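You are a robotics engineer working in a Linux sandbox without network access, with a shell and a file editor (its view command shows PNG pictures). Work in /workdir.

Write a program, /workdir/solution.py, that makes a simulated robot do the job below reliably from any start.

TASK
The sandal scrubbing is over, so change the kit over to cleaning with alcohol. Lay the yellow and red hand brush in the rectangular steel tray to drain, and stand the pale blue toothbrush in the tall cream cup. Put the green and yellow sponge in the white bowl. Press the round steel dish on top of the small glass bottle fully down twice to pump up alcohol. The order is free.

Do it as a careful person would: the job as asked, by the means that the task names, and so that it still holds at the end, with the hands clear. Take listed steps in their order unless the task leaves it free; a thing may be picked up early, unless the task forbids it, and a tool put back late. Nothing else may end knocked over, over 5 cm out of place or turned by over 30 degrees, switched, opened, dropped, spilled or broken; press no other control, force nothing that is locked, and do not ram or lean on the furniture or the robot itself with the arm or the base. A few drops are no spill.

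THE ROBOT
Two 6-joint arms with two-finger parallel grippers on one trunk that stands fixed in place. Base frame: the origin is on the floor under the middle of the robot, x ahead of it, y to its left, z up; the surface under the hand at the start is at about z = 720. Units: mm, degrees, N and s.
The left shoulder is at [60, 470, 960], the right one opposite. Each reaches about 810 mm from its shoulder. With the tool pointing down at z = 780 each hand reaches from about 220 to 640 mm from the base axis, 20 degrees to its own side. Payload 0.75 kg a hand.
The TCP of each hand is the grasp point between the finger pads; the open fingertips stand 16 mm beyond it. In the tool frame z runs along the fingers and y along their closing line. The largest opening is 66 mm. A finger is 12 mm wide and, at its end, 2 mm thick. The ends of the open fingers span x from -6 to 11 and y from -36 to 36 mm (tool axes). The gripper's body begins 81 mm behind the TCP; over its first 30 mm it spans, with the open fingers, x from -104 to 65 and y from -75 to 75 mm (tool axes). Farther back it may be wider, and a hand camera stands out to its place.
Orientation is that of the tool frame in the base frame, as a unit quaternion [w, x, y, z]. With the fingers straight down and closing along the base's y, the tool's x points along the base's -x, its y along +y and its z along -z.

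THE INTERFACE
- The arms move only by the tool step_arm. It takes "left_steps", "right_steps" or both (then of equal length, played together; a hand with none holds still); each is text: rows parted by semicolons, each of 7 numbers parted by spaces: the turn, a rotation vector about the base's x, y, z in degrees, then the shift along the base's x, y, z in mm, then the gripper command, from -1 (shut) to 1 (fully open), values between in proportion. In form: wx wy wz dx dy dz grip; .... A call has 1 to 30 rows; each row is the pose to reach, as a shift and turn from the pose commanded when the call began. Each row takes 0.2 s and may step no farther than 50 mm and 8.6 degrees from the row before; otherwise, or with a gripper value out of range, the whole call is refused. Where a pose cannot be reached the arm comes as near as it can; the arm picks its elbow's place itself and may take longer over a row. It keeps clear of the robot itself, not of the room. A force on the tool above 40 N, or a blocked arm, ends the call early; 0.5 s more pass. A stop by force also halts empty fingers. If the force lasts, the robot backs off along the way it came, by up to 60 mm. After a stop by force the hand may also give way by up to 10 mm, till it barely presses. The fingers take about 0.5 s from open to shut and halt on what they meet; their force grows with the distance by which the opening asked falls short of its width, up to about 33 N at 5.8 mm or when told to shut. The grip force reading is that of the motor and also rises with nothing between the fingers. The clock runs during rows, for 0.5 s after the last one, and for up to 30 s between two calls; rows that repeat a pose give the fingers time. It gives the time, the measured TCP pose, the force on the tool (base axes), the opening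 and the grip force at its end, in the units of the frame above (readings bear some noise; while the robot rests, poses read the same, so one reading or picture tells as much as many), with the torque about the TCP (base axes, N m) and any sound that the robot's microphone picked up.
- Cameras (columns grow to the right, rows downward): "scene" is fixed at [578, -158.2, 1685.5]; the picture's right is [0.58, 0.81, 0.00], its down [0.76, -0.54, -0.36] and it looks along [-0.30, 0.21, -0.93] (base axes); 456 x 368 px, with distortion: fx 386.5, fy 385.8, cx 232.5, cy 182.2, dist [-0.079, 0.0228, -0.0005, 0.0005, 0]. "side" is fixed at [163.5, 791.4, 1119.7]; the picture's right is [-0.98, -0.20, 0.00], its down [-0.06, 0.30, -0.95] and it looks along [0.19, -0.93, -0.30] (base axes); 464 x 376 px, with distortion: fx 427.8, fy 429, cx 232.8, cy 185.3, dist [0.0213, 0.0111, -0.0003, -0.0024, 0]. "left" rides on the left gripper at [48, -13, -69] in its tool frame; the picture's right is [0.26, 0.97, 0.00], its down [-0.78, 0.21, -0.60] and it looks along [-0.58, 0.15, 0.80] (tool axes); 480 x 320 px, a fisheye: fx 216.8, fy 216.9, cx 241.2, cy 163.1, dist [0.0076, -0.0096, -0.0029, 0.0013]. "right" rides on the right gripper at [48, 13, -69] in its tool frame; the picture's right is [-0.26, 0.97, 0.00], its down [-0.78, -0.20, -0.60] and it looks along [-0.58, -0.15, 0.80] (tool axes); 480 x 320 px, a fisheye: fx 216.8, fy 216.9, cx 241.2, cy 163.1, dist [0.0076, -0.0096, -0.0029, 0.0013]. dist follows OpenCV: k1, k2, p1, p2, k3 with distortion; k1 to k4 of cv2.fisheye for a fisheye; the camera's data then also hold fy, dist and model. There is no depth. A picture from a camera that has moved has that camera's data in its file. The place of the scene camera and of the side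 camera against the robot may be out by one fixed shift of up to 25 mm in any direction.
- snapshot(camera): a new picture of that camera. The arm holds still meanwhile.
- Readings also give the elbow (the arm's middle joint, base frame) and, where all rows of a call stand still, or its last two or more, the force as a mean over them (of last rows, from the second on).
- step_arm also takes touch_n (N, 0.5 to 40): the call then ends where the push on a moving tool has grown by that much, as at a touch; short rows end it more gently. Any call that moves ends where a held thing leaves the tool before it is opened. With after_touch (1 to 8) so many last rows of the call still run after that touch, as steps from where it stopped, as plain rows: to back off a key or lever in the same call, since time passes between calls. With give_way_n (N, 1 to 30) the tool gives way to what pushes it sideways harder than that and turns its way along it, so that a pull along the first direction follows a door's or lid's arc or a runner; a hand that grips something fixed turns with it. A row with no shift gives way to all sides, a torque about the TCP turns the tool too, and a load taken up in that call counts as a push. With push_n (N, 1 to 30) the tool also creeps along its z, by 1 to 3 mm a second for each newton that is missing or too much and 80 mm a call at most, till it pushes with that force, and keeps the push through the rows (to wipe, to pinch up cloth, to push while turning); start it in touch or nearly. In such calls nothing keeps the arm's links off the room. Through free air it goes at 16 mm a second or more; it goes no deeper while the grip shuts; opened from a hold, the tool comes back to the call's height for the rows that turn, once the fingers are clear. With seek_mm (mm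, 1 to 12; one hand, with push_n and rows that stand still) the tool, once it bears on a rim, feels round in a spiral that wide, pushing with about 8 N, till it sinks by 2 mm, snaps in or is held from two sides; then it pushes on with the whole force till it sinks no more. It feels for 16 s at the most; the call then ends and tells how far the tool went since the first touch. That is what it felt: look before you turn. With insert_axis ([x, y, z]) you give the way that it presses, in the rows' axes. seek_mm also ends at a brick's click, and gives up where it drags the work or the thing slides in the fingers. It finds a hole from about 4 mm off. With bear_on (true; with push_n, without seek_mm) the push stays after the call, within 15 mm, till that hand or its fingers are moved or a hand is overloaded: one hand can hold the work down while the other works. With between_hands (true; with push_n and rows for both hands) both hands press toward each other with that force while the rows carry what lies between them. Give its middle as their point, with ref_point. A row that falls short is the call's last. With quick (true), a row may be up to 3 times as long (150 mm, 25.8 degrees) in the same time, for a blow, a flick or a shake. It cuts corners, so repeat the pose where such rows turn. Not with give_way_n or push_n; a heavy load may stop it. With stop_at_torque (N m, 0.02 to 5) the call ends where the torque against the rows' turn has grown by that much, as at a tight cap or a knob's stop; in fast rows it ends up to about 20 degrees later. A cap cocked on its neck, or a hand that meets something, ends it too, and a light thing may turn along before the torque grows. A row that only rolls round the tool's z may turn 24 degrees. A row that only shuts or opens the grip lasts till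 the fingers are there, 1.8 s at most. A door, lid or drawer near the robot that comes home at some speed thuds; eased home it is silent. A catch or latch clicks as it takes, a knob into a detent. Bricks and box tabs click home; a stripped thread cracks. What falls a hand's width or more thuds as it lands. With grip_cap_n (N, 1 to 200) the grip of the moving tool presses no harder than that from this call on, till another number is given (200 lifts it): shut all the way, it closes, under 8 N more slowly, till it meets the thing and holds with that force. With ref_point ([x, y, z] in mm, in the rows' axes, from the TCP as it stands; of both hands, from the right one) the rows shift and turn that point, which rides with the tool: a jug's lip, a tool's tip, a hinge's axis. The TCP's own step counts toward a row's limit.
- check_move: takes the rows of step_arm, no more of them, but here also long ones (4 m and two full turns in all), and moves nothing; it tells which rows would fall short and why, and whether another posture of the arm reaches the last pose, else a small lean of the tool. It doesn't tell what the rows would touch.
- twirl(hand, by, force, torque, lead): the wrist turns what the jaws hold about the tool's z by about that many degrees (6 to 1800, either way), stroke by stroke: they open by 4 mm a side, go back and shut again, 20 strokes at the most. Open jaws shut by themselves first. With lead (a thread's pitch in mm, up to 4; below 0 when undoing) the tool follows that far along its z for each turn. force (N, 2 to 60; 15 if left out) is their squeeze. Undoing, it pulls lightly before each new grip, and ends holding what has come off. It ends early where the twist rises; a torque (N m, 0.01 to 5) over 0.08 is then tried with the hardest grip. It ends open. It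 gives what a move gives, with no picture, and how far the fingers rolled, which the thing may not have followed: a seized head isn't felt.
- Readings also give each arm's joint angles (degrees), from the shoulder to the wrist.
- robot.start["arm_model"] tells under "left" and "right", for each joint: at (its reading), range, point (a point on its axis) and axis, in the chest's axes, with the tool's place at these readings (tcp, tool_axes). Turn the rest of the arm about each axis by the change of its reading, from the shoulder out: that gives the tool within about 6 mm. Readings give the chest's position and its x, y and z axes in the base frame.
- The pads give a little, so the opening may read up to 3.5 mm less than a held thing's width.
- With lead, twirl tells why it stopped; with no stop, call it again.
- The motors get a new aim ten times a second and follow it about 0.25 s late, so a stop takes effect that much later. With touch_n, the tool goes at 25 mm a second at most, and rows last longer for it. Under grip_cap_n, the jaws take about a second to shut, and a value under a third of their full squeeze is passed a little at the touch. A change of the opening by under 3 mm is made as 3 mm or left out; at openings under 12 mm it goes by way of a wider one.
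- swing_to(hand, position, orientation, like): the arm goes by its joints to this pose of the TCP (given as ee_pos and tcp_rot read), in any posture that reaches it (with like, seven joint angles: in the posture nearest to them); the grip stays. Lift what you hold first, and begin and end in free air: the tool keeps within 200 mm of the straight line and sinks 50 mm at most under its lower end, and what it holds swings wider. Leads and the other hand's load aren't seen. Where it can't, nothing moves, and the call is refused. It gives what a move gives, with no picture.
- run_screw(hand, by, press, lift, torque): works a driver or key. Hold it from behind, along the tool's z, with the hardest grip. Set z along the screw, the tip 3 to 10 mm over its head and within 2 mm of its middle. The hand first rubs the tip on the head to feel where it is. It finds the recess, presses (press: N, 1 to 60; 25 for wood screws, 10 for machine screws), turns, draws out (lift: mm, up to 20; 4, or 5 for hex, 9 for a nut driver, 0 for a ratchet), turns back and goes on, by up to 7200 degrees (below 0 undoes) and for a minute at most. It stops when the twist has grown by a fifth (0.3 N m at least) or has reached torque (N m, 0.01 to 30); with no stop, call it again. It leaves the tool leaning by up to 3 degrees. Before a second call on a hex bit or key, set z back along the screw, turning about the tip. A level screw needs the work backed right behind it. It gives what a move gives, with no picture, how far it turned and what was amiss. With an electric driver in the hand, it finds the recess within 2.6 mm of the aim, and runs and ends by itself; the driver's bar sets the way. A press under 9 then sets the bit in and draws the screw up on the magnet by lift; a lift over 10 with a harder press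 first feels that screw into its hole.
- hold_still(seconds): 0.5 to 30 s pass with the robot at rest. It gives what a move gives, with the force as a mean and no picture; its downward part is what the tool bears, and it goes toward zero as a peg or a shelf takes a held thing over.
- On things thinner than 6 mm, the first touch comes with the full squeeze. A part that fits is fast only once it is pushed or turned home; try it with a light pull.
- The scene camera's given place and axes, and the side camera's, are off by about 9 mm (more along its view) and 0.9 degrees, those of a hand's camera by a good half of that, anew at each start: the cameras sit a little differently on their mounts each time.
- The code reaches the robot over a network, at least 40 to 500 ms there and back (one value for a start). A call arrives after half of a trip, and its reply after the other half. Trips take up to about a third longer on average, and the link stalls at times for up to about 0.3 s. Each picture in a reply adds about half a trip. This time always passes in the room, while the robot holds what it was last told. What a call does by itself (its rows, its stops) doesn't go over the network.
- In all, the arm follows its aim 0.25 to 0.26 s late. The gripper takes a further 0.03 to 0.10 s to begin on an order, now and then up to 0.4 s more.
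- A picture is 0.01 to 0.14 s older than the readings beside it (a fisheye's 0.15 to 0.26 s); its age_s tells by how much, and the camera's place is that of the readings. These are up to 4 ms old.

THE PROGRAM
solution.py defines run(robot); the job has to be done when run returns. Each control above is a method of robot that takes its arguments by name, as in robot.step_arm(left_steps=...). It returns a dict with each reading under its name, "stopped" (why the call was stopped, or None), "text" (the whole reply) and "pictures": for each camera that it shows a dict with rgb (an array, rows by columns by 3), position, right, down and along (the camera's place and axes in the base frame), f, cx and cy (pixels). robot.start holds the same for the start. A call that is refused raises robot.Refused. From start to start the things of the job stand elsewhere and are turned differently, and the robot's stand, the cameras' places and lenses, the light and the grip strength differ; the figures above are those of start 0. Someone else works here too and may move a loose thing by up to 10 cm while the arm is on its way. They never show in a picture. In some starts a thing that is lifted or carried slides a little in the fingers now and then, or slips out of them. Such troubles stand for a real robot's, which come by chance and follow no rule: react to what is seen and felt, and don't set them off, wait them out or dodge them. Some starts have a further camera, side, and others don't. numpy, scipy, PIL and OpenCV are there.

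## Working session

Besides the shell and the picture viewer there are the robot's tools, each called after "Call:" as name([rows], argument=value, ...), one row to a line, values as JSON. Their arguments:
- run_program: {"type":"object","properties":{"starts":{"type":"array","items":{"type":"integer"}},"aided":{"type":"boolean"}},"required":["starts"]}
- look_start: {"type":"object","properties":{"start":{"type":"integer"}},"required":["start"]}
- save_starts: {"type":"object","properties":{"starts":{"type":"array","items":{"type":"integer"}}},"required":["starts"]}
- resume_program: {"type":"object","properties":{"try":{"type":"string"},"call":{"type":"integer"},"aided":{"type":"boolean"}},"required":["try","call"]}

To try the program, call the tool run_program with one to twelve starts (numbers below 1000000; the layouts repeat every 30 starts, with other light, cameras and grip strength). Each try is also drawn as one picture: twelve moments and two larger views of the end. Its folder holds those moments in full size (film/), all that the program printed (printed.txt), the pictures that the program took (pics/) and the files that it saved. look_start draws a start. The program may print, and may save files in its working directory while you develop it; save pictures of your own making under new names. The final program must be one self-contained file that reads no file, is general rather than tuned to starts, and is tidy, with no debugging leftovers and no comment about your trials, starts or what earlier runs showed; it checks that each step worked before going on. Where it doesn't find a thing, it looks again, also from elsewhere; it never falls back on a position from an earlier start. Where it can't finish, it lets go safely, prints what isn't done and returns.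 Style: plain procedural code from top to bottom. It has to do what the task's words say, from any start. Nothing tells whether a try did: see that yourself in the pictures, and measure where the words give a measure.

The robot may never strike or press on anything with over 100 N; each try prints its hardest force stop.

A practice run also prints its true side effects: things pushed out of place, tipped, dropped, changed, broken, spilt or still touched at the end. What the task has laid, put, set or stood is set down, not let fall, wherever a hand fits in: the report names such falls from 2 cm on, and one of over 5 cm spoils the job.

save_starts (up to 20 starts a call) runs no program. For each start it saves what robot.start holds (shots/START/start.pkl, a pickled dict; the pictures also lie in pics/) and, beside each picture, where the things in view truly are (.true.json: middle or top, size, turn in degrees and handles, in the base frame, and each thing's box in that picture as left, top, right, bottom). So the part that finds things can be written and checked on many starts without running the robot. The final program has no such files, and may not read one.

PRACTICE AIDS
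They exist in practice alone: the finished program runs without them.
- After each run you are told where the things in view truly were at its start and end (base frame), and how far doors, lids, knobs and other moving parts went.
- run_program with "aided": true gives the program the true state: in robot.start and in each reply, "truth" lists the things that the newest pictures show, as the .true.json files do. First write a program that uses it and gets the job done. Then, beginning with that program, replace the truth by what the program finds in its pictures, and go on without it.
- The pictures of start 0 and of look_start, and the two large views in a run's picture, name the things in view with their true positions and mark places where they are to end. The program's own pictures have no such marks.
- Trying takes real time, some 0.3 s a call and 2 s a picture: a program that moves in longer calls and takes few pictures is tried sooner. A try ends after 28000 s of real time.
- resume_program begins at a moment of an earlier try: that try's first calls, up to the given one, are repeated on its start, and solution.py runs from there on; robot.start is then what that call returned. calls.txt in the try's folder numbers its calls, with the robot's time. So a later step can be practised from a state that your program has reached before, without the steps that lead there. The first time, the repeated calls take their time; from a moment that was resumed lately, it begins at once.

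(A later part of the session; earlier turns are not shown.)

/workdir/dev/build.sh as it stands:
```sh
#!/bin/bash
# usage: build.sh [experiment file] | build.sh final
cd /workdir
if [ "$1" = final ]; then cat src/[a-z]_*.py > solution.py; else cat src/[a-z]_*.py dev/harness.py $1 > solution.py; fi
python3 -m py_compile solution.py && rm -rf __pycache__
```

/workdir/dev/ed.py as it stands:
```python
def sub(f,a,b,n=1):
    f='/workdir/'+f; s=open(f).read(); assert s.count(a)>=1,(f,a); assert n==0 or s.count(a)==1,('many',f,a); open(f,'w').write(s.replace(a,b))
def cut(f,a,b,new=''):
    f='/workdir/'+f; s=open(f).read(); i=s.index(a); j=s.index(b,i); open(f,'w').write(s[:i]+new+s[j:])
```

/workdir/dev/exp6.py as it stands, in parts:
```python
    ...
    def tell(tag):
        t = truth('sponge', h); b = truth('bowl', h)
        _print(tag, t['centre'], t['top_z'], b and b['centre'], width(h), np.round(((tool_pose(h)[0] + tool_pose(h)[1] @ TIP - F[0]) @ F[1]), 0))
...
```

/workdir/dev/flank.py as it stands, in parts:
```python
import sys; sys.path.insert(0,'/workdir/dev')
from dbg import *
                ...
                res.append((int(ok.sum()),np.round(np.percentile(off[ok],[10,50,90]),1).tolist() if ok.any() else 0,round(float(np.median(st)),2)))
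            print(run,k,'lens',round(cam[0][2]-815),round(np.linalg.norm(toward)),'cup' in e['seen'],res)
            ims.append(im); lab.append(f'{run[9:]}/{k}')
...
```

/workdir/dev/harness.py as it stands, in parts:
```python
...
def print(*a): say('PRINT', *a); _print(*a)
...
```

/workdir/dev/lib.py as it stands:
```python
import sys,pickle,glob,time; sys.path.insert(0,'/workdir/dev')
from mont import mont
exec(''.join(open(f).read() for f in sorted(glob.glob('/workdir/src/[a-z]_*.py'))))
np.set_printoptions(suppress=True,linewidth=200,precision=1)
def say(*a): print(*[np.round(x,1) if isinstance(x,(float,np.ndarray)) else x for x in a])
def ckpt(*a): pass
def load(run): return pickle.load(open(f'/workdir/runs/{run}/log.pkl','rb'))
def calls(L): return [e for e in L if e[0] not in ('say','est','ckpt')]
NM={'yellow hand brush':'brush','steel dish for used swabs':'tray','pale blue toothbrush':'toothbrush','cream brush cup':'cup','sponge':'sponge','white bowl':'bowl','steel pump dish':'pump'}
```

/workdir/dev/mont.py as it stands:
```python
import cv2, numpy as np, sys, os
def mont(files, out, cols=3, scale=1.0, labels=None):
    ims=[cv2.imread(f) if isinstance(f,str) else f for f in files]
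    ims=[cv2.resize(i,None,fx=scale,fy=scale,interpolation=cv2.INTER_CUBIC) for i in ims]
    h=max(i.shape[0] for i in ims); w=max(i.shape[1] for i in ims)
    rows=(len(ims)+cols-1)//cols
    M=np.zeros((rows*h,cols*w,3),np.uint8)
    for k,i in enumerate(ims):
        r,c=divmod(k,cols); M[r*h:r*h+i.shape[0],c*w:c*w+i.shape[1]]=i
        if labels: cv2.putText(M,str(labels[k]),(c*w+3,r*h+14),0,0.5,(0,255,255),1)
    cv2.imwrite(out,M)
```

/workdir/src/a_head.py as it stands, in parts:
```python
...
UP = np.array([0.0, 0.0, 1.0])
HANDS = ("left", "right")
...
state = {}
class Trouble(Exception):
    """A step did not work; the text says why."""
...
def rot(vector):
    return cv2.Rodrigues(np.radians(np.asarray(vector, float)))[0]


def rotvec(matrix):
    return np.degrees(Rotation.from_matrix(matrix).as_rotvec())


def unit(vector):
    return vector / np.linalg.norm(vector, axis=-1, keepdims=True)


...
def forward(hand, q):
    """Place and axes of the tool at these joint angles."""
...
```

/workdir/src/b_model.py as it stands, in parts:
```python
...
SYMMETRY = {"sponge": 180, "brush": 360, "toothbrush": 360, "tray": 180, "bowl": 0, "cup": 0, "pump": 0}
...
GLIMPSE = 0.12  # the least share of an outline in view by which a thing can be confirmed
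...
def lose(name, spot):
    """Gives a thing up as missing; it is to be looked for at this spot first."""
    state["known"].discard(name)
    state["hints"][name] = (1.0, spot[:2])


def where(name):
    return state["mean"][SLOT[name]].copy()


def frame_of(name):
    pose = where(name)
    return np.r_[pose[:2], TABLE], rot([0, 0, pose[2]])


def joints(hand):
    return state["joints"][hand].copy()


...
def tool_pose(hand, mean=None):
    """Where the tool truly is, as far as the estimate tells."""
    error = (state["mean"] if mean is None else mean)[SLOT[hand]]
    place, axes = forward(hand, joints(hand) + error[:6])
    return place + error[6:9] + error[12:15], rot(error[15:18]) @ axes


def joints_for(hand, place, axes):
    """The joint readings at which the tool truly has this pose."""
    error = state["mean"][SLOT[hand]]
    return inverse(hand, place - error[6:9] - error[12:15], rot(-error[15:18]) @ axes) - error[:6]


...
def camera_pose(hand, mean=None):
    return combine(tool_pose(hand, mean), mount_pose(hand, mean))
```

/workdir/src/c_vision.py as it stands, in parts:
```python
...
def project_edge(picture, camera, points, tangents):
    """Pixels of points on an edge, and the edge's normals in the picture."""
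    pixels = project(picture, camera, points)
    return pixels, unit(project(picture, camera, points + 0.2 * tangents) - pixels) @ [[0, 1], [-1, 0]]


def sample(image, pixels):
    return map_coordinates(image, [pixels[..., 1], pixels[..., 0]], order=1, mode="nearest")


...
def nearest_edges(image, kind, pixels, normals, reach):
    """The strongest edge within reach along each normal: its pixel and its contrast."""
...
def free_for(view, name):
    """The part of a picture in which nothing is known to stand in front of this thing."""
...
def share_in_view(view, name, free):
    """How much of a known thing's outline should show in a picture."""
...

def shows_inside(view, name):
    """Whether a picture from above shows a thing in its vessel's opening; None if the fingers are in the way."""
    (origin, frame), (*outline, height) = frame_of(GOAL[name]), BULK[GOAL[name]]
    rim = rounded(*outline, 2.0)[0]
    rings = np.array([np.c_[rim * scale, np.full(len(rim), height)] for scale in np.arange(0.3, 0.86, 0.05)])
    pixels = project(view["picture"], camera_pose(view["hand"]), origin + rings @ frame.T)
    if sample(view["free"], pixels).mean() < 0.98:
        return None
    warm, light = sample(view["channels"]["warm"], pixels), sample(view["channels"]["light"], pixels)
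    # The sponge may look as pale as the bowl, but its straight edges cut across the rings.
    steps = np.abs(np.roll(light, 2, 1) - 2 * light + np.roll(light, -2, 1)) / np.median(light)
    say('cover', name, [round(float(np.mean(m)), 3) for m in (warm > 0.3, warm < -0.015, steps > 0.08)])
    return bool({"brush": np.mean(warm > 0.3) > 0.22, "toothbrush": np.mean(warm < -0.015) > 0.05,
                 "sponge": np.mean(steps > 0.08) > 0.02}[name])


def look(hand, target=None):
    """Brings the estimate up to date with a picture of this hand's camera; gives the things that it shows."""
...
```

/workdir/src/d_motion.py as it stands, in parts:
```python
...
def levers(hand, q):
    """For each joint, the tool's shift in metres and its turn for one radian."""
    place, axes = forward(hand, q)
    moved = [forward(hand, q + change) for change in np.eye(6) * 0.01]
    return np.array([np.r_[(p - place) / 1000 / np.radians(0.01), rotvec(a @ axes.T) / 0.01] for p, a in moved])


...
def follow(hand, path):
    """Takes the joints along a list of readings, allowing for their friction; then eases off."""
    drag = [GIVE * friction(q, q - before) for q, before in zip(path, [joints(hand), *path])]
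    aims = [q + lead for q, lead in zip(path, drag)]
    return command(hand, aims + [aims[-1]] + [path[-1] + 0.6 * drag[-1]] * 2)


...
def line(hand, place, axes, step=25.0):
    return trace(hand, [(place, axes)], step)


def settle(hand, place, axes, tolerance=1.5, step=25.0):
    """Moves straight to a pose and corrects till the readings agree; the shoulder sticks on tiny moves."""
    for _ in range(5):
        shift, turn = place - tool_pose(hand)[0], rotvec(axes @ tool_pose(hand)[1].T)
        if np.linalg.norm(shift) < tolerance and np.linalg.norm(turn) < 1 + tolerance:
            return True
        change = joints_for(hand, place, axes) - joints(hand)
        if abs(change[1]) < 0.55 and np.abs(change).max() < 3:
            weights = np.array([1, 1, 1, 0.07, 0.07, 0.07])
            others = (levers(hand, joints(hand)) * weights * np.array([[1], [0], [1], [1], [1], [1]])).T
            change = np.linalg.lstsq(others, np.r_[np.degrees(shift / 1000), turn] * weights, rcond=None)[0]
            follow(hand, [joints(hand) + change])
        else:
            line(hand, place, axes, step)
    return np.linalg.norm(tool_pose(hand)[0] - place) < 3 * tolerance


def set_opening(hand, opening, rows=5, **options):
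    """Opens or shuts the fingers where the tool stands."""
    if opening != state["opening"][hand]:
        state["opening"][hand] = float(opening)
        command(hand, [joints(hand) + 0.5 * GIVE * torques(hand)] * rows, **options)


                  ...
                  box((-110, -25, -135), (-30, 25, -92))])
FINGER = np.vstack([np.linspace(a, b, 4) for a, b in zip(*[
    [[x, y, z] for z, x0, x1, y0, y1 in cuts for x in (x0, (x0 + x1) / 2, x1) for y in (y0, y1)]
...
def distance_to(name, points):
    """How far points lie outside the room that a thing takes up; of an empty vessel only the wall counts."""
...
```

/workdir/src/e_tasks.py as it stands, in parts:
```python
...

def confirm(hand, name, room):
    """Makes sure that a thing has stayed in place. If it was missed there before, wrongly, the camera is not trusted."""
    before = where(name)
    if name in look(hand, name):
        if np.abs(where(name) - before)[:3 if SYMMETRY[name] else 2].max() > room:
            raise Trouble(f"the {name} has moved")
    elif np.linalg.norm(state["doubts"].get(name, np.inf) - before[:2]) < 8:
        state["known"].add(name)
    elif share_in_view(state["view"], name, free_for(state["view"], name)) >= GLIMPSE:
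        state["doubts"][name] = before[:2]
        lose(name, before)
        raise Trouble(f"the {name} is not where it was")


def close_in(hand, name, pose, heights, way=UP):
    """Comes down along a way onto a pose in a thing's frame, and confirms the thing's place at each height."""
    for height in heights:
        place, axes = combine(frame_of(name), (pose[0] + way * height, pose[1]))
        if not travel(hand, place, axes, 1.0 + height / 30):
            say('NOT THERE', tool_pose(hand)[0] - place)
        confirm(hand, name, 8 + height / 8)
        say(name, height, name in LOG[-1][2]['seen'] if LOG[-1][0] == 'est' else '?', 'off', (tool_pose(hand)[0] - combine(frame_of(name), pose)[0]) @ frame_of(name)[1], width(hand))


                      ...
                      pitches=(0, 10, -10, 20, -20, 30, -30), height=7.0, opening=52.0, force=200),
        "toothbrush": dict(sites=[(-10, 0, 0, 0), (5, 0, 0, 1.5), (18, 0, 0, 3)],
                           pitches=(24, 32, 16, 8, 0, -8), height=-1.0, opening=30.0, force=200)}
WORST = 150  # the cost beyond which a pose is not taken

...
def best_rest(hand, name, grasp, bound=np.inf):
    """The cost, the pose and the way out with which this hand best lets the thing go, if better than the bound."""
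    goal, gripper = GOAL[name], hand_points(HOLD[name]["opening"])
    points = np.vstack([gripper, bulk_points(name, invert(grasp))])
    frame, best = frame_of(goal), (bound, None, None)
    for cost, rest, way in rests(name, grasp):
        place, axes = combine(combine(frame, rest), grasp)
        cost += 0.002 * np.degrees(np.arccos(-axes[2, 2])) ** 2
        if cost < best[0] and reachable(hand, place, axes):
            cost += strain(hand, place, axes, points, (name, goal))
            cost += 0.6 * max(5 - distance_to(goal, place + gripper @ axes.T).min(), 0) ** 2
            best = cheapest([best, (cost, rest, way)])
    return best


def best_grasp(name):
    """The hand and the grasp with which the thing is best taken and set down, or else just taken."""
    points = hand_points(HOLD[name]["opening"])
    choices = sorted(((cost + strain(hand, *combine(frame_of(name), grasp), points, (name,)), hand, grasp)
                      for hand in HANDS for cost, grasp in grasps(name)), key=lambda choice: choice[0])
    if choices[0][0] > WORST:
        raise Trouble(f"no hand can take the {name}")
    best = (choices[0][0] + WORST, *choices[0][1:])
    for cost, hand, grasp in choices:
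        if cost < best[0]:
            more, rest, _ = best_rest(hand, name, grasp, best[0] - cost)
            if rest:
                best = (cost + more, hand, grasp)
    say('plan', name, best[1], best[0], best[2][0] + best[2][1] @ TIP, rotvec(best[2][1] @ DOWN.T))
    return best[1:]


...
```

View /workdir/view/a.png

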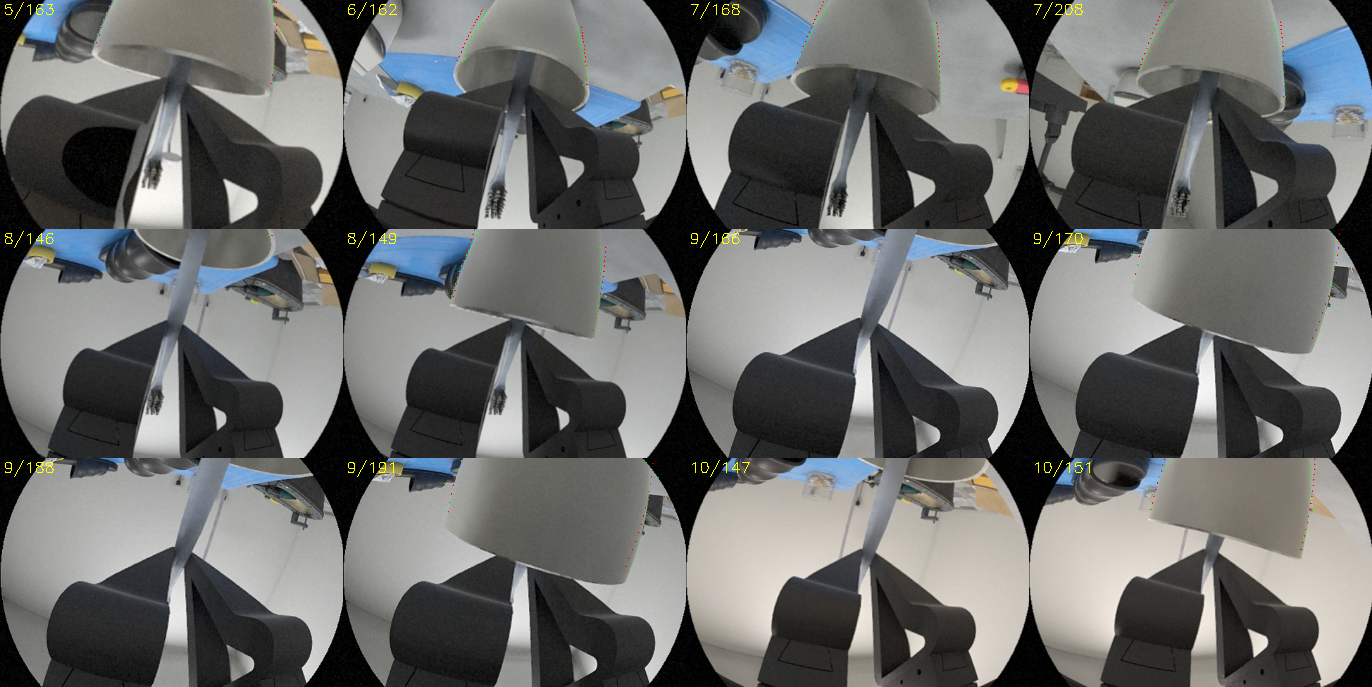

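```bash
cd /workdir && python3 - <<'E'
import sys; sys.path.insert(0,'/workdir/dev')
from ed import *
f='src/c_vision.py'
sub(f,'''def shows_inside(''','''def shows_flank(view):
    """Whether a flank of the cup shows where it should; from close by, the camera is too low to see the rim."""
    camera, foot = camera_pose(view["hand"]), frame_of("cup")[0]
    toward, heights = (camera[0] - foot) * [1, 1, 0], np.arange(54, 91, 3)
    for side in (1, -1):
        outward = rot(side * UP * np.degrees(np.arccos(37 / max(np.linalg.norm(toward), 40)))) @ unit(toward)
        points = foot + np.outer(heights, UP) + np.outer(32.8 + 0.055 * heights, outward)
        pixels, normals = project_edge(view["picture"], camera, points, UP)
        found, strength = nearest_edges(view["channels"]["light"], "any", pixels, normals, 10)
        offsets = ((found - pixels) * normals).sum(1)[(strength > 0.04) & (sample(view["free"], pixels) > 0)]
        if len(offsets) and np.sum(np.abs(offsets - np.median(offsets)) < 2) >= 7:
            return True
    return False


def shows_inside(''')
f='src/e_tasks.py'
cut(f,'def confirm(','def close_in','''def confirm(hand, name, room):
    """Makes sure that a thing has stayed in place, as far as this hand's camera can tell."""
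    before = where(name)
    if name in look(hand, name):
        if np.abs(where(name) - before)[:3 if SYMMETRY[name] else 2].max() > room:
            raise Trouble(f"the {name} has moved")
        return
    view = state["view"]
    hidden = share_in_view(view, name, free_for(view, name)) < GLIMPSE
    missed_wrongly_before = np.linalg.norm(state["doubts"].get(name, np.inf) - before[:2]) < 8
    if hidden or missed_wrongly_before or (name == "cup" and shows_flank(view)):
        state["known"].add(name)
    else:
        state["doubts"][name] = before[:2]
        lose(name, before)
        raise Trouble(f"the {name} is not where it was")


''')
sub(f,'(18, 0, 0, 3)]','(18, 0, 0, 3), (30, 0, 0, 9)]')
sub(f,'''            cost += 0.6 * max(5 - distance_to(goal, place + gripper @ axes.T).min(), 0) ** 2
''','''            gap = distance_to(goal, place + gripper @ axes.T).min()
            cost += 0.6 * max(ROOM[goal] - gap, 0) ** 2 + 60 * (gap < 2)
''')
sub(f,'WORST = 150','ROOM = {"tray": 5, "bowl": 5, "cup": 9}  # the gap that the hand should keep to each vessel\nWORST = 150')
sub(f,'''        raise Trouble(f"no hand can take the {name}")''','''        lose(name, where(name))
        raise Trouble(f"no hand can take the {name}")''')
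sub('src/d_motion.py','np.linspace(a, b, 4) for a, b in zip(*[','np.linspace(a, b, 8) for a, b in zip(*[')
E
cat >> dev/flank.py <<'E'
E
sed -i "s/'cup' in e\['seen'\],res)/'cup' in e['seen'],shows_flank(v),[(state['mean'].__setitem__(SLOT['cup'][:2],o[:2]+50*heading(a)[:2]),int(shows_flank(v)))[1] for a in range(0,360,45)]); state['mean'][SLOT['cup'][:2]]=o[:2]/" dev/flank.py; python3 dev/flank.py 014_start{5,6,7} 015_start{8,9,10,12,13}; (python3 dev/plan.py 0 10 > /tmp/p0 & python3 dev/plan.py 10 20 > /tmp/p1; wait; cat /tmp/p0 /tmp/p1 | cut -d'|' -f1,3)
```

```text
014_start5 163 lens 8 68 True True [0, 1, 0, 0, 0, 0, 0, 0]
014_start6 162 lens 36 79 True True [0, 0, 0, 0, 0, 0, 0, 0]
014_start7 168 lens 20 78 False True [0, 0, 1, 0, 0, 0, 0, 0]
014_start7 208 lens 19 77 True True [0, 0, 0, 0, 0, 0, 1, 0]
015_start8 146 lens 48 75 True False [0, 0, 0, 0, 0, 0, 0, 0]
015_start8 149 lens 2 83 True True [0, 0, 0, 0, 0, 0, 0, 0]
015_start9 166 lens 38 56 True False [0, 0, 0, 0, 0, 0, 0, 0]
015_start9 170 lens -10 66 False True [1, 1, 0, 0, 0, 0, 0, 0]
015_start9 188 lens 38 58 True False [0, 0, 0, 0, 0, 0, 0, 0]
015_start9 191 lens -10 66 False True [0, 1, 0, 0, 0, 0, 0, 0]
015_start10 147 lens 48 67 True False [0, 0, 0, 0, 0, 0, 0, 0]
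015_start10 151 lens 0 78 False True [1, 0, 0, 0, 0, 0, 0, 0]
015_start10 169 lens 48 70 True False [0, 0, 0, 0, 0, 0, 0, 0]
015_start10 175 lens 1 78 False True [0, 1, 0, 0, 0, 0, 0, 0]
015_start12 183 lens 46 69 True False [0, 0, 0, 0, 0, 0, 0, 0]
015_start12 186 lens -3 78 False True [0, 0, 0, 0, 0, 0, 0, 0]
015_start12 221 lens 44 69 True False [0, 0, 0, 0, 0, 0, 0, 0]
015_start12 227 lens -1 78 False True [0, 1, 0, 0, 0, 0, 0, 0]
015_start13 168 lens 12 68 True False [0, 0, 0, 0, 0, 0, 0, 1]
015_start13 174 lens -22 75 False False [0, 0, 0, 0, 0, 0, 0, 1]
015_start13 212 lens 12 68 True False [0, 0, 0, 0, 0, 0, 0, 1]
015_start13 218 lens -23 74 False False [0, 0, 0, 0, 0, 0, 1, 1]
0 spo r 0+2 x33 f1 p10 r6 t35 g4 (1s) | too l 1+3 x5 f0 p32 r0 t70 g10 (0s)
1 spo r 0+1 x-33 f0 p20 r6 t35 g4 (1s) | too r 0+6 x5 f0 p16 r0 t70 g10 (0s)
2 spo r 0+2 x33 f1 p10 r6 t35 g4 (1s) | too l 2+6 x5 f0 p16 r0 t70 g10 (1s)
3 spo l 1+4 x33 f0 p30 r-6 t35 g4 (1s) | too l 0+3 x5 f0 p32 r0 t70 g10 (0s)
4 spo r 0+2 x33 f1 p10 r6 t35 g4 (1s) | too r 3+21 x5 f0 p24 r0 t78 g14 (1s)
5 spo r 0+2 x33 f0 p10 r-6 t35 g4 (1s) | too l 8+9 x5 f0 p8 r0 t70 g7 (1s)
6 spo r 2+2 x-33 f0 p-0 r-6 t35 g4 (0s) | too l 0+3 x5 f0 p32 r0 t70 g10 (0s)
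7 spo r 0+2 x-33 f0 p10 r6 t35 g4 (1s) | too l 1+6 x5 f0 p16 r0 t70 g10 (1s)
8 spo r 0+2 x33 f0 p10 r-6 t35 g4 (1s) | too l 0+9 x5 f0 p8 r0 t70 g7 (1s)
9 spo r 0+2 x-33 f0 p-0 r-6 t35 g4 (1s) | too r 1+18 x18 f0 p-0 r0 t70 g11 (1s)
10 spo r 1+2 x-33 f0 p-0 r6 t35 g4 (1s) | too l 2+10 x18 f0 p-0 r0 t70 g11 (1s)
11 spo r 0+2 x33 f0 p10 r-6 t35 g4 (1s) | too r 2+9 x5 f0 p8 r0 t70 g7 (1s)
12 spo r 0+3 x-33 f1 p10 r6 t35 g4 (1s) | too l 8+10 x18 f0 p-0 r0 t70 g11 (1s)
13 spo r 0+2 x33 f1 p10 r6 t35 g4 (1s) | too l 11+13 x18 f0 p-8 r-6 t70 g8 (1s)
14 spo r 0+2 x33 f1 p-0 r6 t35 g4 (1s) | too l 2+9 x5 f0 p8 r0 t70 g7 (1s)
15 spo r 0+2 x33 f0 p10 r-6 t35 g4 (1s) | too l 8+13 x18 f0 p-8 r-6 t70 g8 (1s)
16 spo r 0+2 x33 f1 p-0 r6 t35 g4 (1s) | too l 11+13 x18 f0 p-8 r-6 t70 g8 (1s)
17 spo r 0+2 x33 f0 p10 r-6 t35 g4 (1s) | too l 2+6 x5 f0 p16 r0 t70 g10 (0s)
18 spo r 0+2 x-33 f0 p10 r6 t35 g4 (1s) | too l 33+14 x18 f0 p-8 r12 t70 g7 (1s)
19 spo r 0+4 x-33 f1 p-0 r6 t35 g4 (1s) | too l 7+10 x18 f0 p-0 r0 t70 g11 (1s)
```

```bash
cd /workdir && python3 - <<'E'
import sys,glob; sys.path.insert(0,'/workdir/dev')
from lib import *
for run in sorted(glob.glob('runs/01[45]*')):
    L=load(run[5:]); C=calls(L)
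    for i,e in enumerate(L):
        if e[0]=='say' and ' toothbrush 0 ' in e[1]:
            k=int(e[1][1:].split(']')[0]); j=k
            while C[j][0]!='step_arm': j-=1
            o=C[j][2]; h='left' if 'left_steps' in C[j][1] else 'right'
            s36=[x[1] for x in L[:i] if x[0]=='say' and ' toothbrush 36 ' in x[1]][-1]; k36=int(s36[1:].split(']')[0])
            zs=[C[q][2][h+'_ee_pos'][2] for q in range(k36-1,k+3) if C[q][0]=='step_arm']
            t=[t for q in range(k,k+5) for t in C[q][2].get('truth',[]) if 'toothbrush' in t['name']]
            print(run[5:],e[1],'F',o.get(h+'_mean force',o[h+'_ft_force']),zs,[(x['centre'][2],x['tilt']) for x in t])
E
```

```text
014_start5 [150] toothbrush 0 True off [ 0.9 -0.6  1.5] 30.0 F [10.0, -10.3, 2.0] [776.7, 740.9, 741.7, 740.8, 740.9, 740.8, 743.7, 863.4] [(727.0, 0), (730.0, 1), (850.0, 0), (850.0, 0), (928.0, 69)]
014_start6 [146] toothbrush 0 True off [ 1.7 -1.1  2.6] 29.6 F [-4.1, 1.9, 3.3] [766.8, 732.4, 732.3, 732.2, 733.6, 733.2, 733.1, 853.8] [(727.0, 0), (727.0, 0), (849.0, 1), (849.0, 1), (926.0, 69)]
014_start7 [152] toothbrush 0 True off [ 0.6 -0.5  1.5] 29.1 F [19.0, -15.7, 1.9] [775.3, 742.4, 740.8, 740.9, 740.8, 740.8, 742.0, 863.4] [(727.0, 0), (729.0, 0), (849.0, 0), (850.0, 0), (929.0, 69)]
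015_start10 [138] toothbrush 0 True off [1.9 0.2 5.5] 30.0 F [-12.9, 24.3, 3.1] [769.6, 740.5, 736.3, 736.3, 736.5, 739.8, 739.7, 862.2] [(727.0, 0), (727.0, 0), (850.0, 1), (850.0, 1), (923.0, 71)]
015_start12 [172] toothbrush 0 True off [0.3 0.8 1. ] 30.0 F [-0.4, 1.4, -0.9] [772.2, 736.0, 736.0, 739.2, 735.9, 736.1, 736.2, 858.9] [(727.0, 0), (727.0, 0), (850.0, 0), (850.0, 0), (933.0, 70)]
015_start13 [155] toothbrush 0 True off [ 0.  -0.5  0.1] 30.2 F [6.7, -8.7, -0.1] [773.6, 741.1, 737.2, 736.7, 736.8, 736.7, 737.4, 863.2] [(727.0, 0), (728.0, 0), (854.0, 0), (854.0, 0), (944.0, 71)]
015_start8 [134] toothbrush 0 True off [-1.2  2.8  5. ] 30.1 F [-11.9, 22.1, 5.4] [771.7, 737.1, 737.0, 737.5, 737.4, 741.4, 741.8, 861.4] [(727.0, 0), (728.0, 5), (847.0, 6), (847.0, 6), (912.0, 57)]
015_start9 [155] toothbrush 0 True off [-0.7  0.5  0.4] 30.0 F [-8.1, 18.2, 6.7] [773.5, 737.3, 739.1, 861.7] [(727.0, 0), (728.0, 0), (850.0, 0), (850.0, 0), (932.0, 70)]
```

```bash
cd /workdir && python3 - <<'E'
import sys,glob,re; sys.path.insert(0,'/workdir/dev')
from lib import *
for nm in ('sponge','brush','toothbrush','bowl','tray','cup'):
  print(nm)
  for run in sorted(glob.glob('runs/01[45]*')):
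    L=load(run[5:]); C=calls(L)
    for i,e in enumerate(L):
        if e[0]=='say' and f'] {nm} 0 ' in e[1]:
            # follows since the previous look
            j=i-1
            while not(L[j][0]=='est' and L[j][1] in HANDS): j-=1
            m=j-1; F=[]
            while not(L[m][0]=='est' and L[m][1] in HANDS):
                if L[m][0]=='est': F.insert(0,L[m][2])
                m-=1
            h=F[0]['hand']; tgt=forward(h,F[0]['path'][-1])[0]
            print('  ',run[14:],' '.join(f"({np.linalg.norm((forward(h,f['q1'])[0]-tgt)[:2]):.1f},{(forward(h,f['q1'])[0]-tgt)[2]:.1f})" for f in F))
E
```

```text
sponge
   5 (1.6,-0.1) (0.6,-0.5)
   6 (0.6,2.0) (0.4,0.1)
   7 (1.9,-3.5) (1.5,-0.9) (1.2,0.7) (1.0,-1.1) (0.8,0.4)
   10 (0.8,4.6) (0.4,0.8)
   11 (1.8,-0.1) (2.5,1.7) (1.4,-0.3) (1.0,0.6) (1.3,0.1)
   12 (1.8,3.6) (1.3,0.9) (0.7,1.0) (1.2,0.8) (2.6,-1.2)
   13 (1.4,0.9) (0.4,1.2) (1.3,1.2) (0.2,-0.1)
   8 (1.1,1.5) (0.4,-0.8)
   9 (0.7,1.8) (0.8,1.2) (0.7,-0.5)
brush
   5 (1.5,2.4) (0.9,0.8) (0.6,0.6)
   6 (0.6,1.6) (1.2,1.1) (0.6,-0.1)
   7 (0.8,-0.4)
   10 (2.8,2.4) (0.7,-0.4)
   11 (1.4,2.8) (0.7,0.9) (1.2,-0.8) (0.3,0.1)
   12 (0.3,2.6) (0.5,-0.8)
   13 (1.4,1.7) (1.2,1.5) (0.8,-0.8) (0.6,-0.6)
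   8 (1.9,2.4) (1.9,1.5) (0.1,-0.2)
   9 (1.2,1.8) (0.9,0.5) (0.2,0.1)
toothbrush
   5 (0.3,1.8) (1.0,2.6) (1.1,1.7) (1.6,1.8) (1.0,1.7)
   6 (1.1,2.3) (0.9,2.2) (0.9,2.1) (5.7,3.5) (2.0,3.1)
   7 (1.0,3.5) (1.0,1.9) (1.1,2.0) (1.1,1.9) (0.8,1.9)
   10 (4.0,6.5) (1.7,2.3) (1.9,2.3) (2.2,2.5) (2.2,5.8)
   12 (1.9,1.1) (1.4,1.1) (2.8,4.3) (1.4,1.0) (0.9,1.2)
   13 (0.2,4.7) (1.1,0.8) (1.4,0.3) (1.1,0.4) (0.5,0.3)
   8 (1.1,1.6) (0.9,1.5) (0.7,2.0) (2.0,1.9) (2.1,5.9)
   9 (0.8,0.6)
bowl
   5 (0.2,2.7) (0.3,1.6) (0.2,-0.5)
   6 (1.1,1.7) (0.6,0.2)
   7 (0.7,2.0) (0.1,0.6)
   10 (1.8,6.8) (1.7,0.3) (1.9,6.1) (2.1,1.9) (2.8,7.0)
   11 (0.9,0.3)
   12 (2.2,0.7) (0.9,-1.7) (1.5,-1.3) (1.0,-0.2) (0.3,1.8)
   13 (1.2,0.5) (0.9,0.3)
   8 (0.8,0.5)
   9 (1.5,3.5) (0.6,-0.1)
tray
   5 (0.3,1.9) (0.7,0.6) (0.9,0.6)
   6 (0.4,1.0) (1.1,0.2) (0.9,0.7) (0.9,0.5) (0.8,0.6)
   7 (0.7,1.0) (0.5,0.0)
   10 (1.6,0.4) (0.6,0.5)
   11 (1.0,2.6) (1.9,1.5) (1.7,1.4) (0.6,0.3)
   12 (0.7,0.1)
   13 (0.7,1.0) (0.5,-0.4)
   8 (1.2,0.0) (0.4,0.3)
   9 (1.5,1.3) (2.4,0.7) (1.2,0.7) (1.2,0.7) (0.4,0.4)
cup
   5 (0.9,1.8) (0.5,0.4)
   6 (1.0,1.3) (1.1,-0.1) (1.2,1.2) (1.1,-1.1) (1.8,-0.6)
   7 (4.0,1.3) (3.4,0.9) (1.2,0.2) (0.9,-0.1)
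   10 (1.4,1.3) (2.2,-0.5) (1.1,-0.5) (0.7,0.8) (0.8,0.3)
   12 (0.9,3.0) (1.0,0.7) (1.0,1.1) (1.3,0.4) (0.3,0.7)
   13 (1.9,14.1) (5.1,13.7) (6.3,13.9) (6.2,13.9) (5.8,13.7)
   8 (0.8,3.9) (0.3,0.4)
   9 (2.9,-0.9) (0.8,-0.1)
```

```bash
cd /workdir && python3 - <<'E'
import sys; sys.path.insert(0,'/workdir/dev')
from ed import *
f='src/d_motion.py'
cut(f,'def settle(','def set_opening','''def settle(hand, place, axes, tolerance=1.5, step=25.0):
    """Moves straight to a pose and corrects till the readings agree, or till that helps no more.

    The shoulder sticks on tiny moves, so the other joints make those."""
    before = np.inf
    for number in range(5):
        shift, turn = place - tool_pose(hand)[0], rotvec(axes @ tool_pose(hand)[1].T)
        off, askew = np.linalg.norm(shift), np.linalg.norm(turn)
        if (off < tolerance and askew < 2 + tolerance) or (number > 2 and off > before - 0.3):
            break
        before = off
        change = joints_for(hand, place, axes) - joints(hand)
        if abs(change[1]) < (1.0 if number else 0.55) and np.abs(change).max() < 5:
            weights = np.array([1, 1, 1, 0.07, 0.07, 0.07])
            others = (levers(hand, joints(hand)) * weights * np.array([[1], [0], [1], [1], [1], [1]])).T
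            change = np.linalg.lstsq(others, np.r_[np.degrees(shift / 1000), turn] * weights, rcond=None)[0]
            follow(hand, [joints(hand) + change])
        else:
            line(hand, place, axes, step)
    return np.linalg.norm(tool_pose(hand)[0] - place) < 3 + 2 * tolerance


''')
E
dev/build.sh
```

```text
(no output)
```

Call:
run_program(starts=[14,15,16,17,18,19,30,41], aided=true)

```text
start 14: the program ran to its end; ended at 259 s after 157 calls; force stops 0; side effects: none; picture: runs/016_start14/film.png
truly, at the start (base frame, mm): yellow hand brush middle [340.0, 130.0, 732.0], turned 0.0 degrees; steel dish for used swabs middle [357.0, 244.0, 729.0], turned 145.0 degrees; pale blue toothbrush middle [329.0, 29.0, 727.0], turned -46.0 degrees; cream brush cup middle [516.0, 156.0, 768.0], turned -123.0 degrees; sponge middle [329.0, -178.0, 736.0]; white bowl middle [504.0, -45.0, 750.0], turned -92.0 degrees; steel pump dish middle [380.0, -290.0, 815.0], slid to -0.0 (shut 0.0, open 6.0); steel pump collar middle [380.0, -290.0, 768.0], turned -90.0 degrees; glass pump bottle middle [380.0, -290.0, 760.0], turned -90.0 degrees; nail brush middle [520.0, -300.0, 737.0], turned -90.0 degrees
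truly, at the end (base frame, mm): yellow hand brush middle [338.0, 258.0, 738.0], turned -35.0 degrees; steel dish for used swabs middle [357.0, 244.0, 729.0], turned 145.0 degrees; pale blue toothbrush middle [523.0, 139.0, 802.0], turned -70.0 degrees; cream brush cup middle [516.0, 156.0, 768.0], turned -123.0 degrees; sponge middle [509.0, -40.0, 768.0]; white bowl middle [504.0, -45.0, 750.0], turned -92.0 degrees; steel pump dish middle [379.0, -291.0, 815.0], slid to -0.0 (shut 0.0, open 6.0); steel pump collar middle [379.0, -291.0, 768.0], turned -90.0 degrees; glass pump bottle middle [379.0, -291.0, 760.0], turned -90.0 degrees; nail brush middle [520.0, -300.0, 737.0], turned -90.0 degrees
truly, parts that move: steel pump dish slides from 0 (shut) to 6 (open) mm: -0 at the start, -0 to 6 on the way, -0 at the end

start 15: the program ran to its end; ended at 260 s after 160 calls; force stops 0; side effects: none; picture: runs/016_start15/film.png
truly, at the start (base frame, mm): yellow hand brush middle [402.0, 28.0, 732.0], turned -175.0 degrees; steel dish for used swabs middle [291.0, 210.0, 729.0], turned -59.0 degrees; pale blue toothbrush middle [371.0, -35.0, 727.0], turned 0.0 degrees; cream brush cup middle [469.0, 202.0, 768.0], turned 155.0 degrees; sponge middle [330.0, -216.0, 736.0]; white bowl middle [494.0, -191.0, 750.0], turned -149.0 degrees; steel pump dish middle [380.0, -340.0, 815.0], slid to -0.0 (shut 0.0, open 6.0); steel pump collar middle [380.0, -340.0, 768.0], turned -90.0 degrees; glass pump bottle middle [380.0, -340.0, 760.0], turned -90.0 degrees; nail brush middle [520.0, -350.0, 737.0], turned -90.0 degrees
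truly, at the end (base frame, mm): yellow hand brush middle [279.0, 230.0, 738.0], turned -58.0 degrees; steel dish for used swabs middle [291.0, 210.0, 729.0], turned -59.0 degrees; pale blue toothbrush middle [486.0, 210.0, 802.0], turned 29.0 degrees; cream brush cup middle [469.0, 202.0, 768.0], turned 155.0 degrees; sponge middle [499.0, -186.0, 768.0]; white bowl middle [494.0, -191.0, 750.0], turned -149.0 degrees; steel pump dish middle [380.0, -340.0, 815.0], slid to -0.0 (shut 0.0, open 6.0); steel pump collar middle [380.0, -340.0, 768.0], turned -90.0 degrees; glass pump bottle middle [380.0, -340.0, 760.0], turned -90.0 degrees; nail brush middle [520.0, -350.0, 737.0], turned -90.0 degrees
truly, parts that move: steel pump dish slides from 0 (shut) to 6 (open) mm: -0 at the start, -0 to 6 on the way, -0 at the end

start 16: the program ran to its end; ended at 313 s after 169 calls; force stops 0; side effects: none; picture: runs/016_start16/film.png
truly, at the start (base frame, mm): yellow hand brush middle [340.0, 80.0, 732.0], turned 0.0 degrees; steel dish for used swabs middle [299.0, 305.0, 729.0], turned 85.0 degrees; pale blue toothbrush middle [417.0, 10.0, 727.0], turned 3.0 degrees; cream brush cup middle [461.0, 233.0, 768.0], turned -129.0 degrees; sponge middle [322.0, -92.0, 736.0]; white bowl middle [495.0, -95.0, 750.0], turned 111.0 degrees; steel pump dish middle [380.0, -340.0, 815.0], slid to -0.0 (shut 0.0, open 6.0); steel pump collar middle [380.0, -340.0, 768.0], turned -90.0 degrees; glass pump bottle middle [380.0, -340.0, 760.0], turned -90.0 degrees
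truly, at the end (base frame, mm): yellow hand brush middle [304.0, 281.0, 738.0], turned 103.0 degrees; steel dish for used swabs middle [299.0, 305.0, 729.0], turned 85.0 degrees; pale blue toothbrush middle [478.0, 240.0, 802.0], turned 16.0 degrees; cream brush cup middle [461.0, 233.0, 768.0], turned -129.0 degrees; sponge middle [503.0, -97.0, 769.0]; white bowl middle [495.0, -95.0, 750.0], turned 111.0 degrees; steel pump dish middle [379.0, -340.0, 815.0], slid to -0.0 (shut 0.0, open 6.0); steel pump collar middle [379.0, -340.0, 768.0], turned -90.0 degrees; glass pump bottle middle [379.0, -340.0, 760.0], turned -90.0 degrees; nail brush middle [520.0, -350.0, 737.0], turned -90.0 degrees
truly, parts that move: steel pump dish slides from 0 (shut) to 6 (open) mm: -0 at the start, -0 to 6 on the way, -0 at the end; right box flap turns from -25 (shut) to 165 (open) degrees: -0.3 at the start, -0.3 to -0.3 on the way, -0.3 at the end
the brush has moved

start 17: the program ran to its end; ended at 253 s after 161 calls; force stops 2, the hardest at 40 N; side effects: none; picture: runs/016_start17/film.png
truly, at the start (base frame, mm): yellow hand brush middle [333.0, 223.0, 732.0], turned -27.0 degrees; steel dish for used swabs middle [367.0, 358.0, 729.0], turned -8.0 degrees; pale blue toothbrush middle [338.0, 27.0, 727.0], turned 7.0 degrees; cream brush cup middle [499.0, 124.0, 768.0], turned -113.0 degrees; sponge middle [289.0, -69.0, 736.0]; white bowl middle [463.0, -129.0, 750.0], turned 38.0 degrees; steel pump dish middle [380.0, -290.0, 815.0], slid to -0.0 (shut 0.0, open 6.0); steel pump collar middle [380.0, -290.0, 768.0], turned -90.0 degrees; glass pump bottle middle [380.0, -290.0, 760.0], turned -90.0 degrees; nail brush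 middle [520.0, -300.0, 737.0], turned -90.0 degrees
truly, at the end (base frame, mm): yellow hand brush middle [344.0, 361.0, 738.0], turned -8.0 degrees; steel dish for used swabs middle [367.0, 358.0, 729.0], turned -8.0 degrees; pale blue toothbrush middle [517.0, 121.0, 802.0], turned -4.0 degrees; cream brush cup middle [499.0, 124.0, 768.0], turned -113.0 degrees; sponge middle [470.0, -128.0, 768.0]; white bowl middle [463.0, -129.0, 750.0], turned 38.0 degrees; steel pump dish middle [380.0, -290.0, 815.0], slid to -0.0 (shut 0.0, open 6.0); steel pump collar middle [380.0, -290.0, 768.0], turned -91.0 degrees; glass pump bottle middle [380.0, -290.0, 760.0], turned -91.0 degrees; nail brush middle [520.0, -300.0, 737.0], turned -90.0 degrees
truly, parts that move: steel pump dish slides from 0 (shut) to 6 (open) mm: -0 at the start, -0 to 6 on the way, -0 at the end

start 18: the program ran to its end; ended at 360 s after 224 calls; force stops 14, the hardest at 40 N; side effects: none; picture: runs/016_start18/film.png
truly, at the start (base frame, mm): yellow hand brush middle [405.0, 224.0, 732.0], turned -91.0 degrees; steel dish for used swabs middle [298.0, 316.0, 729.0], turned 55.0 degrees; pale blue toothbrush middle [265.0, 75.0, 727.0], turned 106.0 degrees; cream brush cup middle [437.0, 39.0, 768.0], turned -93.0 degrees; sponge middle [284.0, -93.0, 736.0]; white bowl middle [432.0, -112.0, 750.0], turned -164.0 degrees; steel pump dish middle [380.0, -290.0, 815.0], slid to -0.0 (shut 0.0, open 6.0); steel pump collar middle [380.0, -290.0, 768.0], turned -90.0 degrees; glass pump bottle middle [380.0, -290.0, 760.0], turned -90.0 degrees; nail brush middle [520.0, -300.0, 737.0], turned -90.0 degrees
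truly, at the end (base frame, mm): yellow hand brush middle [284.0, 297.0, 738.0], turned 54.0 degrees; steel dish for used swabs middle [298.0, 316.0, 729.0], turned 55.0 degrees; pale blue toothbrush middle [454.0, 31.0, 802.0], turned -28.0 degrees; cream brush cup middle [437.0, 39.0, 768.0], turned -93.0 degrees; sponge middle [427.0, -92.0, 771.0]; white bowl middle [429.0, -110.0, 750.0], turned -171.0 degrees; steel pump dish middle [380.0, -290.0, 815.0], slid to -0.0 (shut 0.0, open 6.0); steel pump collar middle [380.0, -290.0, 768.0], turned -90.0 degrees; glass pump bottle middle [380.0, -290.0, 760.0], turned -90.0 degrees; nail brush middle [520.0, -300.0, 737.0], turned -90.0 degrees
truly, parts that move: steel pump dish slides from 0 (shut) to 6 (open) mm: -0 at the start, -0 to 6 on the way, -0 at the end
the right arm was stopped on its way
the right arm was stopped on its way
the right arm was stopped on its way
the brush is not where it was

start 19: the program ran to its end; ended at 396 s after 201 calls; force stops 0; side effects: none; picture: runs/016_start19/film.png
truly, at the start (base frame, mm): yellow hand brush middle [291.0, 271.0, 732.0], turned 80.0 degrees; steel dish for used swabs middle [451.0, 328.0, 729.0], turned 177.0 degrees; pale blue toothbrush middle [321.0, 122.0, 727.0], turned -10.0 degrees; cream brush cup middle [490.0, 120.0, 768.0], turned -88.0 degrees; sponge middle [320.0, -14.0, 736.0]; white bowl middle [495.0, -14.0, 750.0], turned 69.0 degrees; steel pump dish middle [380.0, -240.0, 815.0], slid to -0.0 (shut 0.0, open 6.0); steel pump collar middle [380.0, -240.0, 768.0], turned -90.0 degrees; glass pump bottle middle [380.0, -240.0, 760.0], turned -90.0 degrees
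truly, at the end (base frame, mm): yellow hand brush middle [427.0, 327.0, 738.0], turned -2.0 degrees; steel dish for used swabs middle [451.0, 328.0, 729.0], turned 177.0 degrees; pale blue toothbrush middle [320.0, 124.0, 727.0], turned -9.0 degrees; cream brush cup middle [490.0, 120.0, 768.0], turned -88.0 degrees; sponge middle [274.0, 94.0, 740.0]; white bowl middle [495.0, -14.0, 750.0], turned 69.0 degrees; steel pump dish middle [380.0, -241.0, 815.0], slid to -0.0 (shut 0.0, open 6.0); steel pump collar middle [380.0, -241.0, 768.0], turned -90.0 degrees; glass pump bottle middle [380.0, -241.0, 760.0], turned -90.0 degrees; nail brush middle [520.0, -250.0, 737.0], turned -90.0 degrees
truly, parts that move: steel pump dish slides from 0 (shut) to 6 (open) mm: -0 at the start, -0 to 6 on the way, -0 at the end; right box flap turns from -25 (shut) to 165 (open) degrees: -0.3 at the start, -0.3 to -0.3 on the way, -0.3 at the end
the toothbrush is not where it was
the toothbrush could not be found
Not done with the toothbrush: the toothbrush could not be found.

start 30: the program ran to its end; ended at 294 s after 176 calls; force stops 0; side effects: none; picture: runs/016_start30/film.png
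truly, at the start (base frame, mm): yellow hand brush middle [343.0, 243.0, 732.0], turned -127.0 degrees; steel dish for used swabs middle [471.0, 271.0, 729.0], turned -97.0 degrees; pale blue toothbrush middle [468.0, 34.0, 727.0], turned -173.0 degrees; cream brush cup middle [484.0, 137.0, 768.0], turned 28.0 degrees; sponge middle [363.0, -76.0, 736.0]; white bowl middle [490.0, -115.0, 750.0], turned 178.0 degrees; steel pump dish middle [380.0, -290.0, 815.0], slid to -0.0 (shut 0.0, open 6.0); steel pump collar middle [380.0, -290.0, 768.0], turned -90.0 degrees; glass pump bottle middle [380.0, -290.0, 760.0], turned -90.0 degrees; nail brush middle [520.0, -300.0, 737.0], turned -90.0 degrees
truly, at the end (base frame, mm): yellow hand brush middle [474.0, 294.0, 738.0], turned -96.0 degrees; steel dish for used swabs middle [471.0, 271.0, 729.0], turned -97.0 degrees; pale blue toothbrush middle [502.0, 139.0, 802.0], turned 4.0 degrees; cream brush cup middle [484.0, 137.0, 768.0], turned 28.0 degrees; sponge middle [493.0, -111.0, 767.0]; white bowl middle [490.0, -115.0, 750.0], turned 178.0 degrees; steel pump dish middle [380.0, -290.0, 815.0], slid to -0.0 (shut 0.0, open 6.0); steel pump collar middle [380.0, -290.0, 768.0], turned -90.0 degrees; glass pump bottle middle [380.0, -290.0, 760.0], turned -90.0 degrees; nail brush middle [520.0, -300.0, 737.0], turned -90.0 degrees
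truly, parts that move: steel pump dish slides from 0 (shut) to 6 (open) mm: -0 at the start, -0 to 6 on the way, -0 at the end; right box flap turns from -25 (shut) to 165 (open) degrees: -0.3 at the start, -0.3 to -0.3 on the way, -0.3 at the end
the toothbrush is not where it was

start 41: the program ran to its end; ended at 283 s after 161 calls; force stops 2, the hardest at 43 N; side effects: none; picture: runs/016_start41/film.png
truly, at the start (base frame, mm): yellow hand brush middle [322.0, 62.0, 732.0], turned 7.0 degrees; steel dish for used swabs middle [429.0, 233.0, 729.0], turned 174.0 degrees; pale blue toothbrush middle [318.0, 0.0, 727.0], turned -3.0 degrees; cream brush cup middle [506.0, 12.0, 768.0], turned -18.0 degrees; sponge middle [315.0, -61.0, 736.0]; white bowl middle [502.0, -228.0, 750.0], turned 8.0 degrees; steel pump dish middle [380.0, -340.0, 815.0], slid to -0.0 (shut 0.0, open 6.0); steel pump collar middle [380.0, -340.0, 768.0], turned -90.0 degrees; glass pump bottle middle [380.0, -340.0, 760.0], turned -90.0 degrees; nail brush middle [520.0, -350.0, 737.0], turned -90.0 degrees
truly, at the end (base frame, mm): yellow hand brush middle [450.0, 230.0, 738.0], turned 172.0 degrees; steel dish for used swabs middle [429.0, 233.0, 729.0], turned 174.0 degrees; pale blue toothbrush middle [524.0, 6.0, 802.0], turned -18.0 degrees; cream brush cup middle [506.0, 12.0, 768.0], turned -18.0 degrees; sponge middle [506.0, -226.0, 767.0]; white bowl middle [502.0, -228.0, 750.0], turned 8.0 degrees; steel pump dish middle [379.0, -340.0, 815.0], slid to -0.0 (shut 0.0, open 6.0); steel pump collar middle [379.0, -340.0, 768.0], turned -90.0 degrees; glass pump bottle middle [379.0, -340.0, 760.0], turned -90.0 degrees; nail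 brush middle [520.0, -350.0, 737.0], turned -90.0 degrees
truly, parts that move: steel pump dish slides from 0 (shut) to 6 (open) mm: -0 at the start, -0 to 6 on the way, -0 at the end; right box flap turns from -25 (shut) to 165 (open) degrees: -0.3 at the start, -0.3 to -0.3 on the way, -0.3 at the end
```

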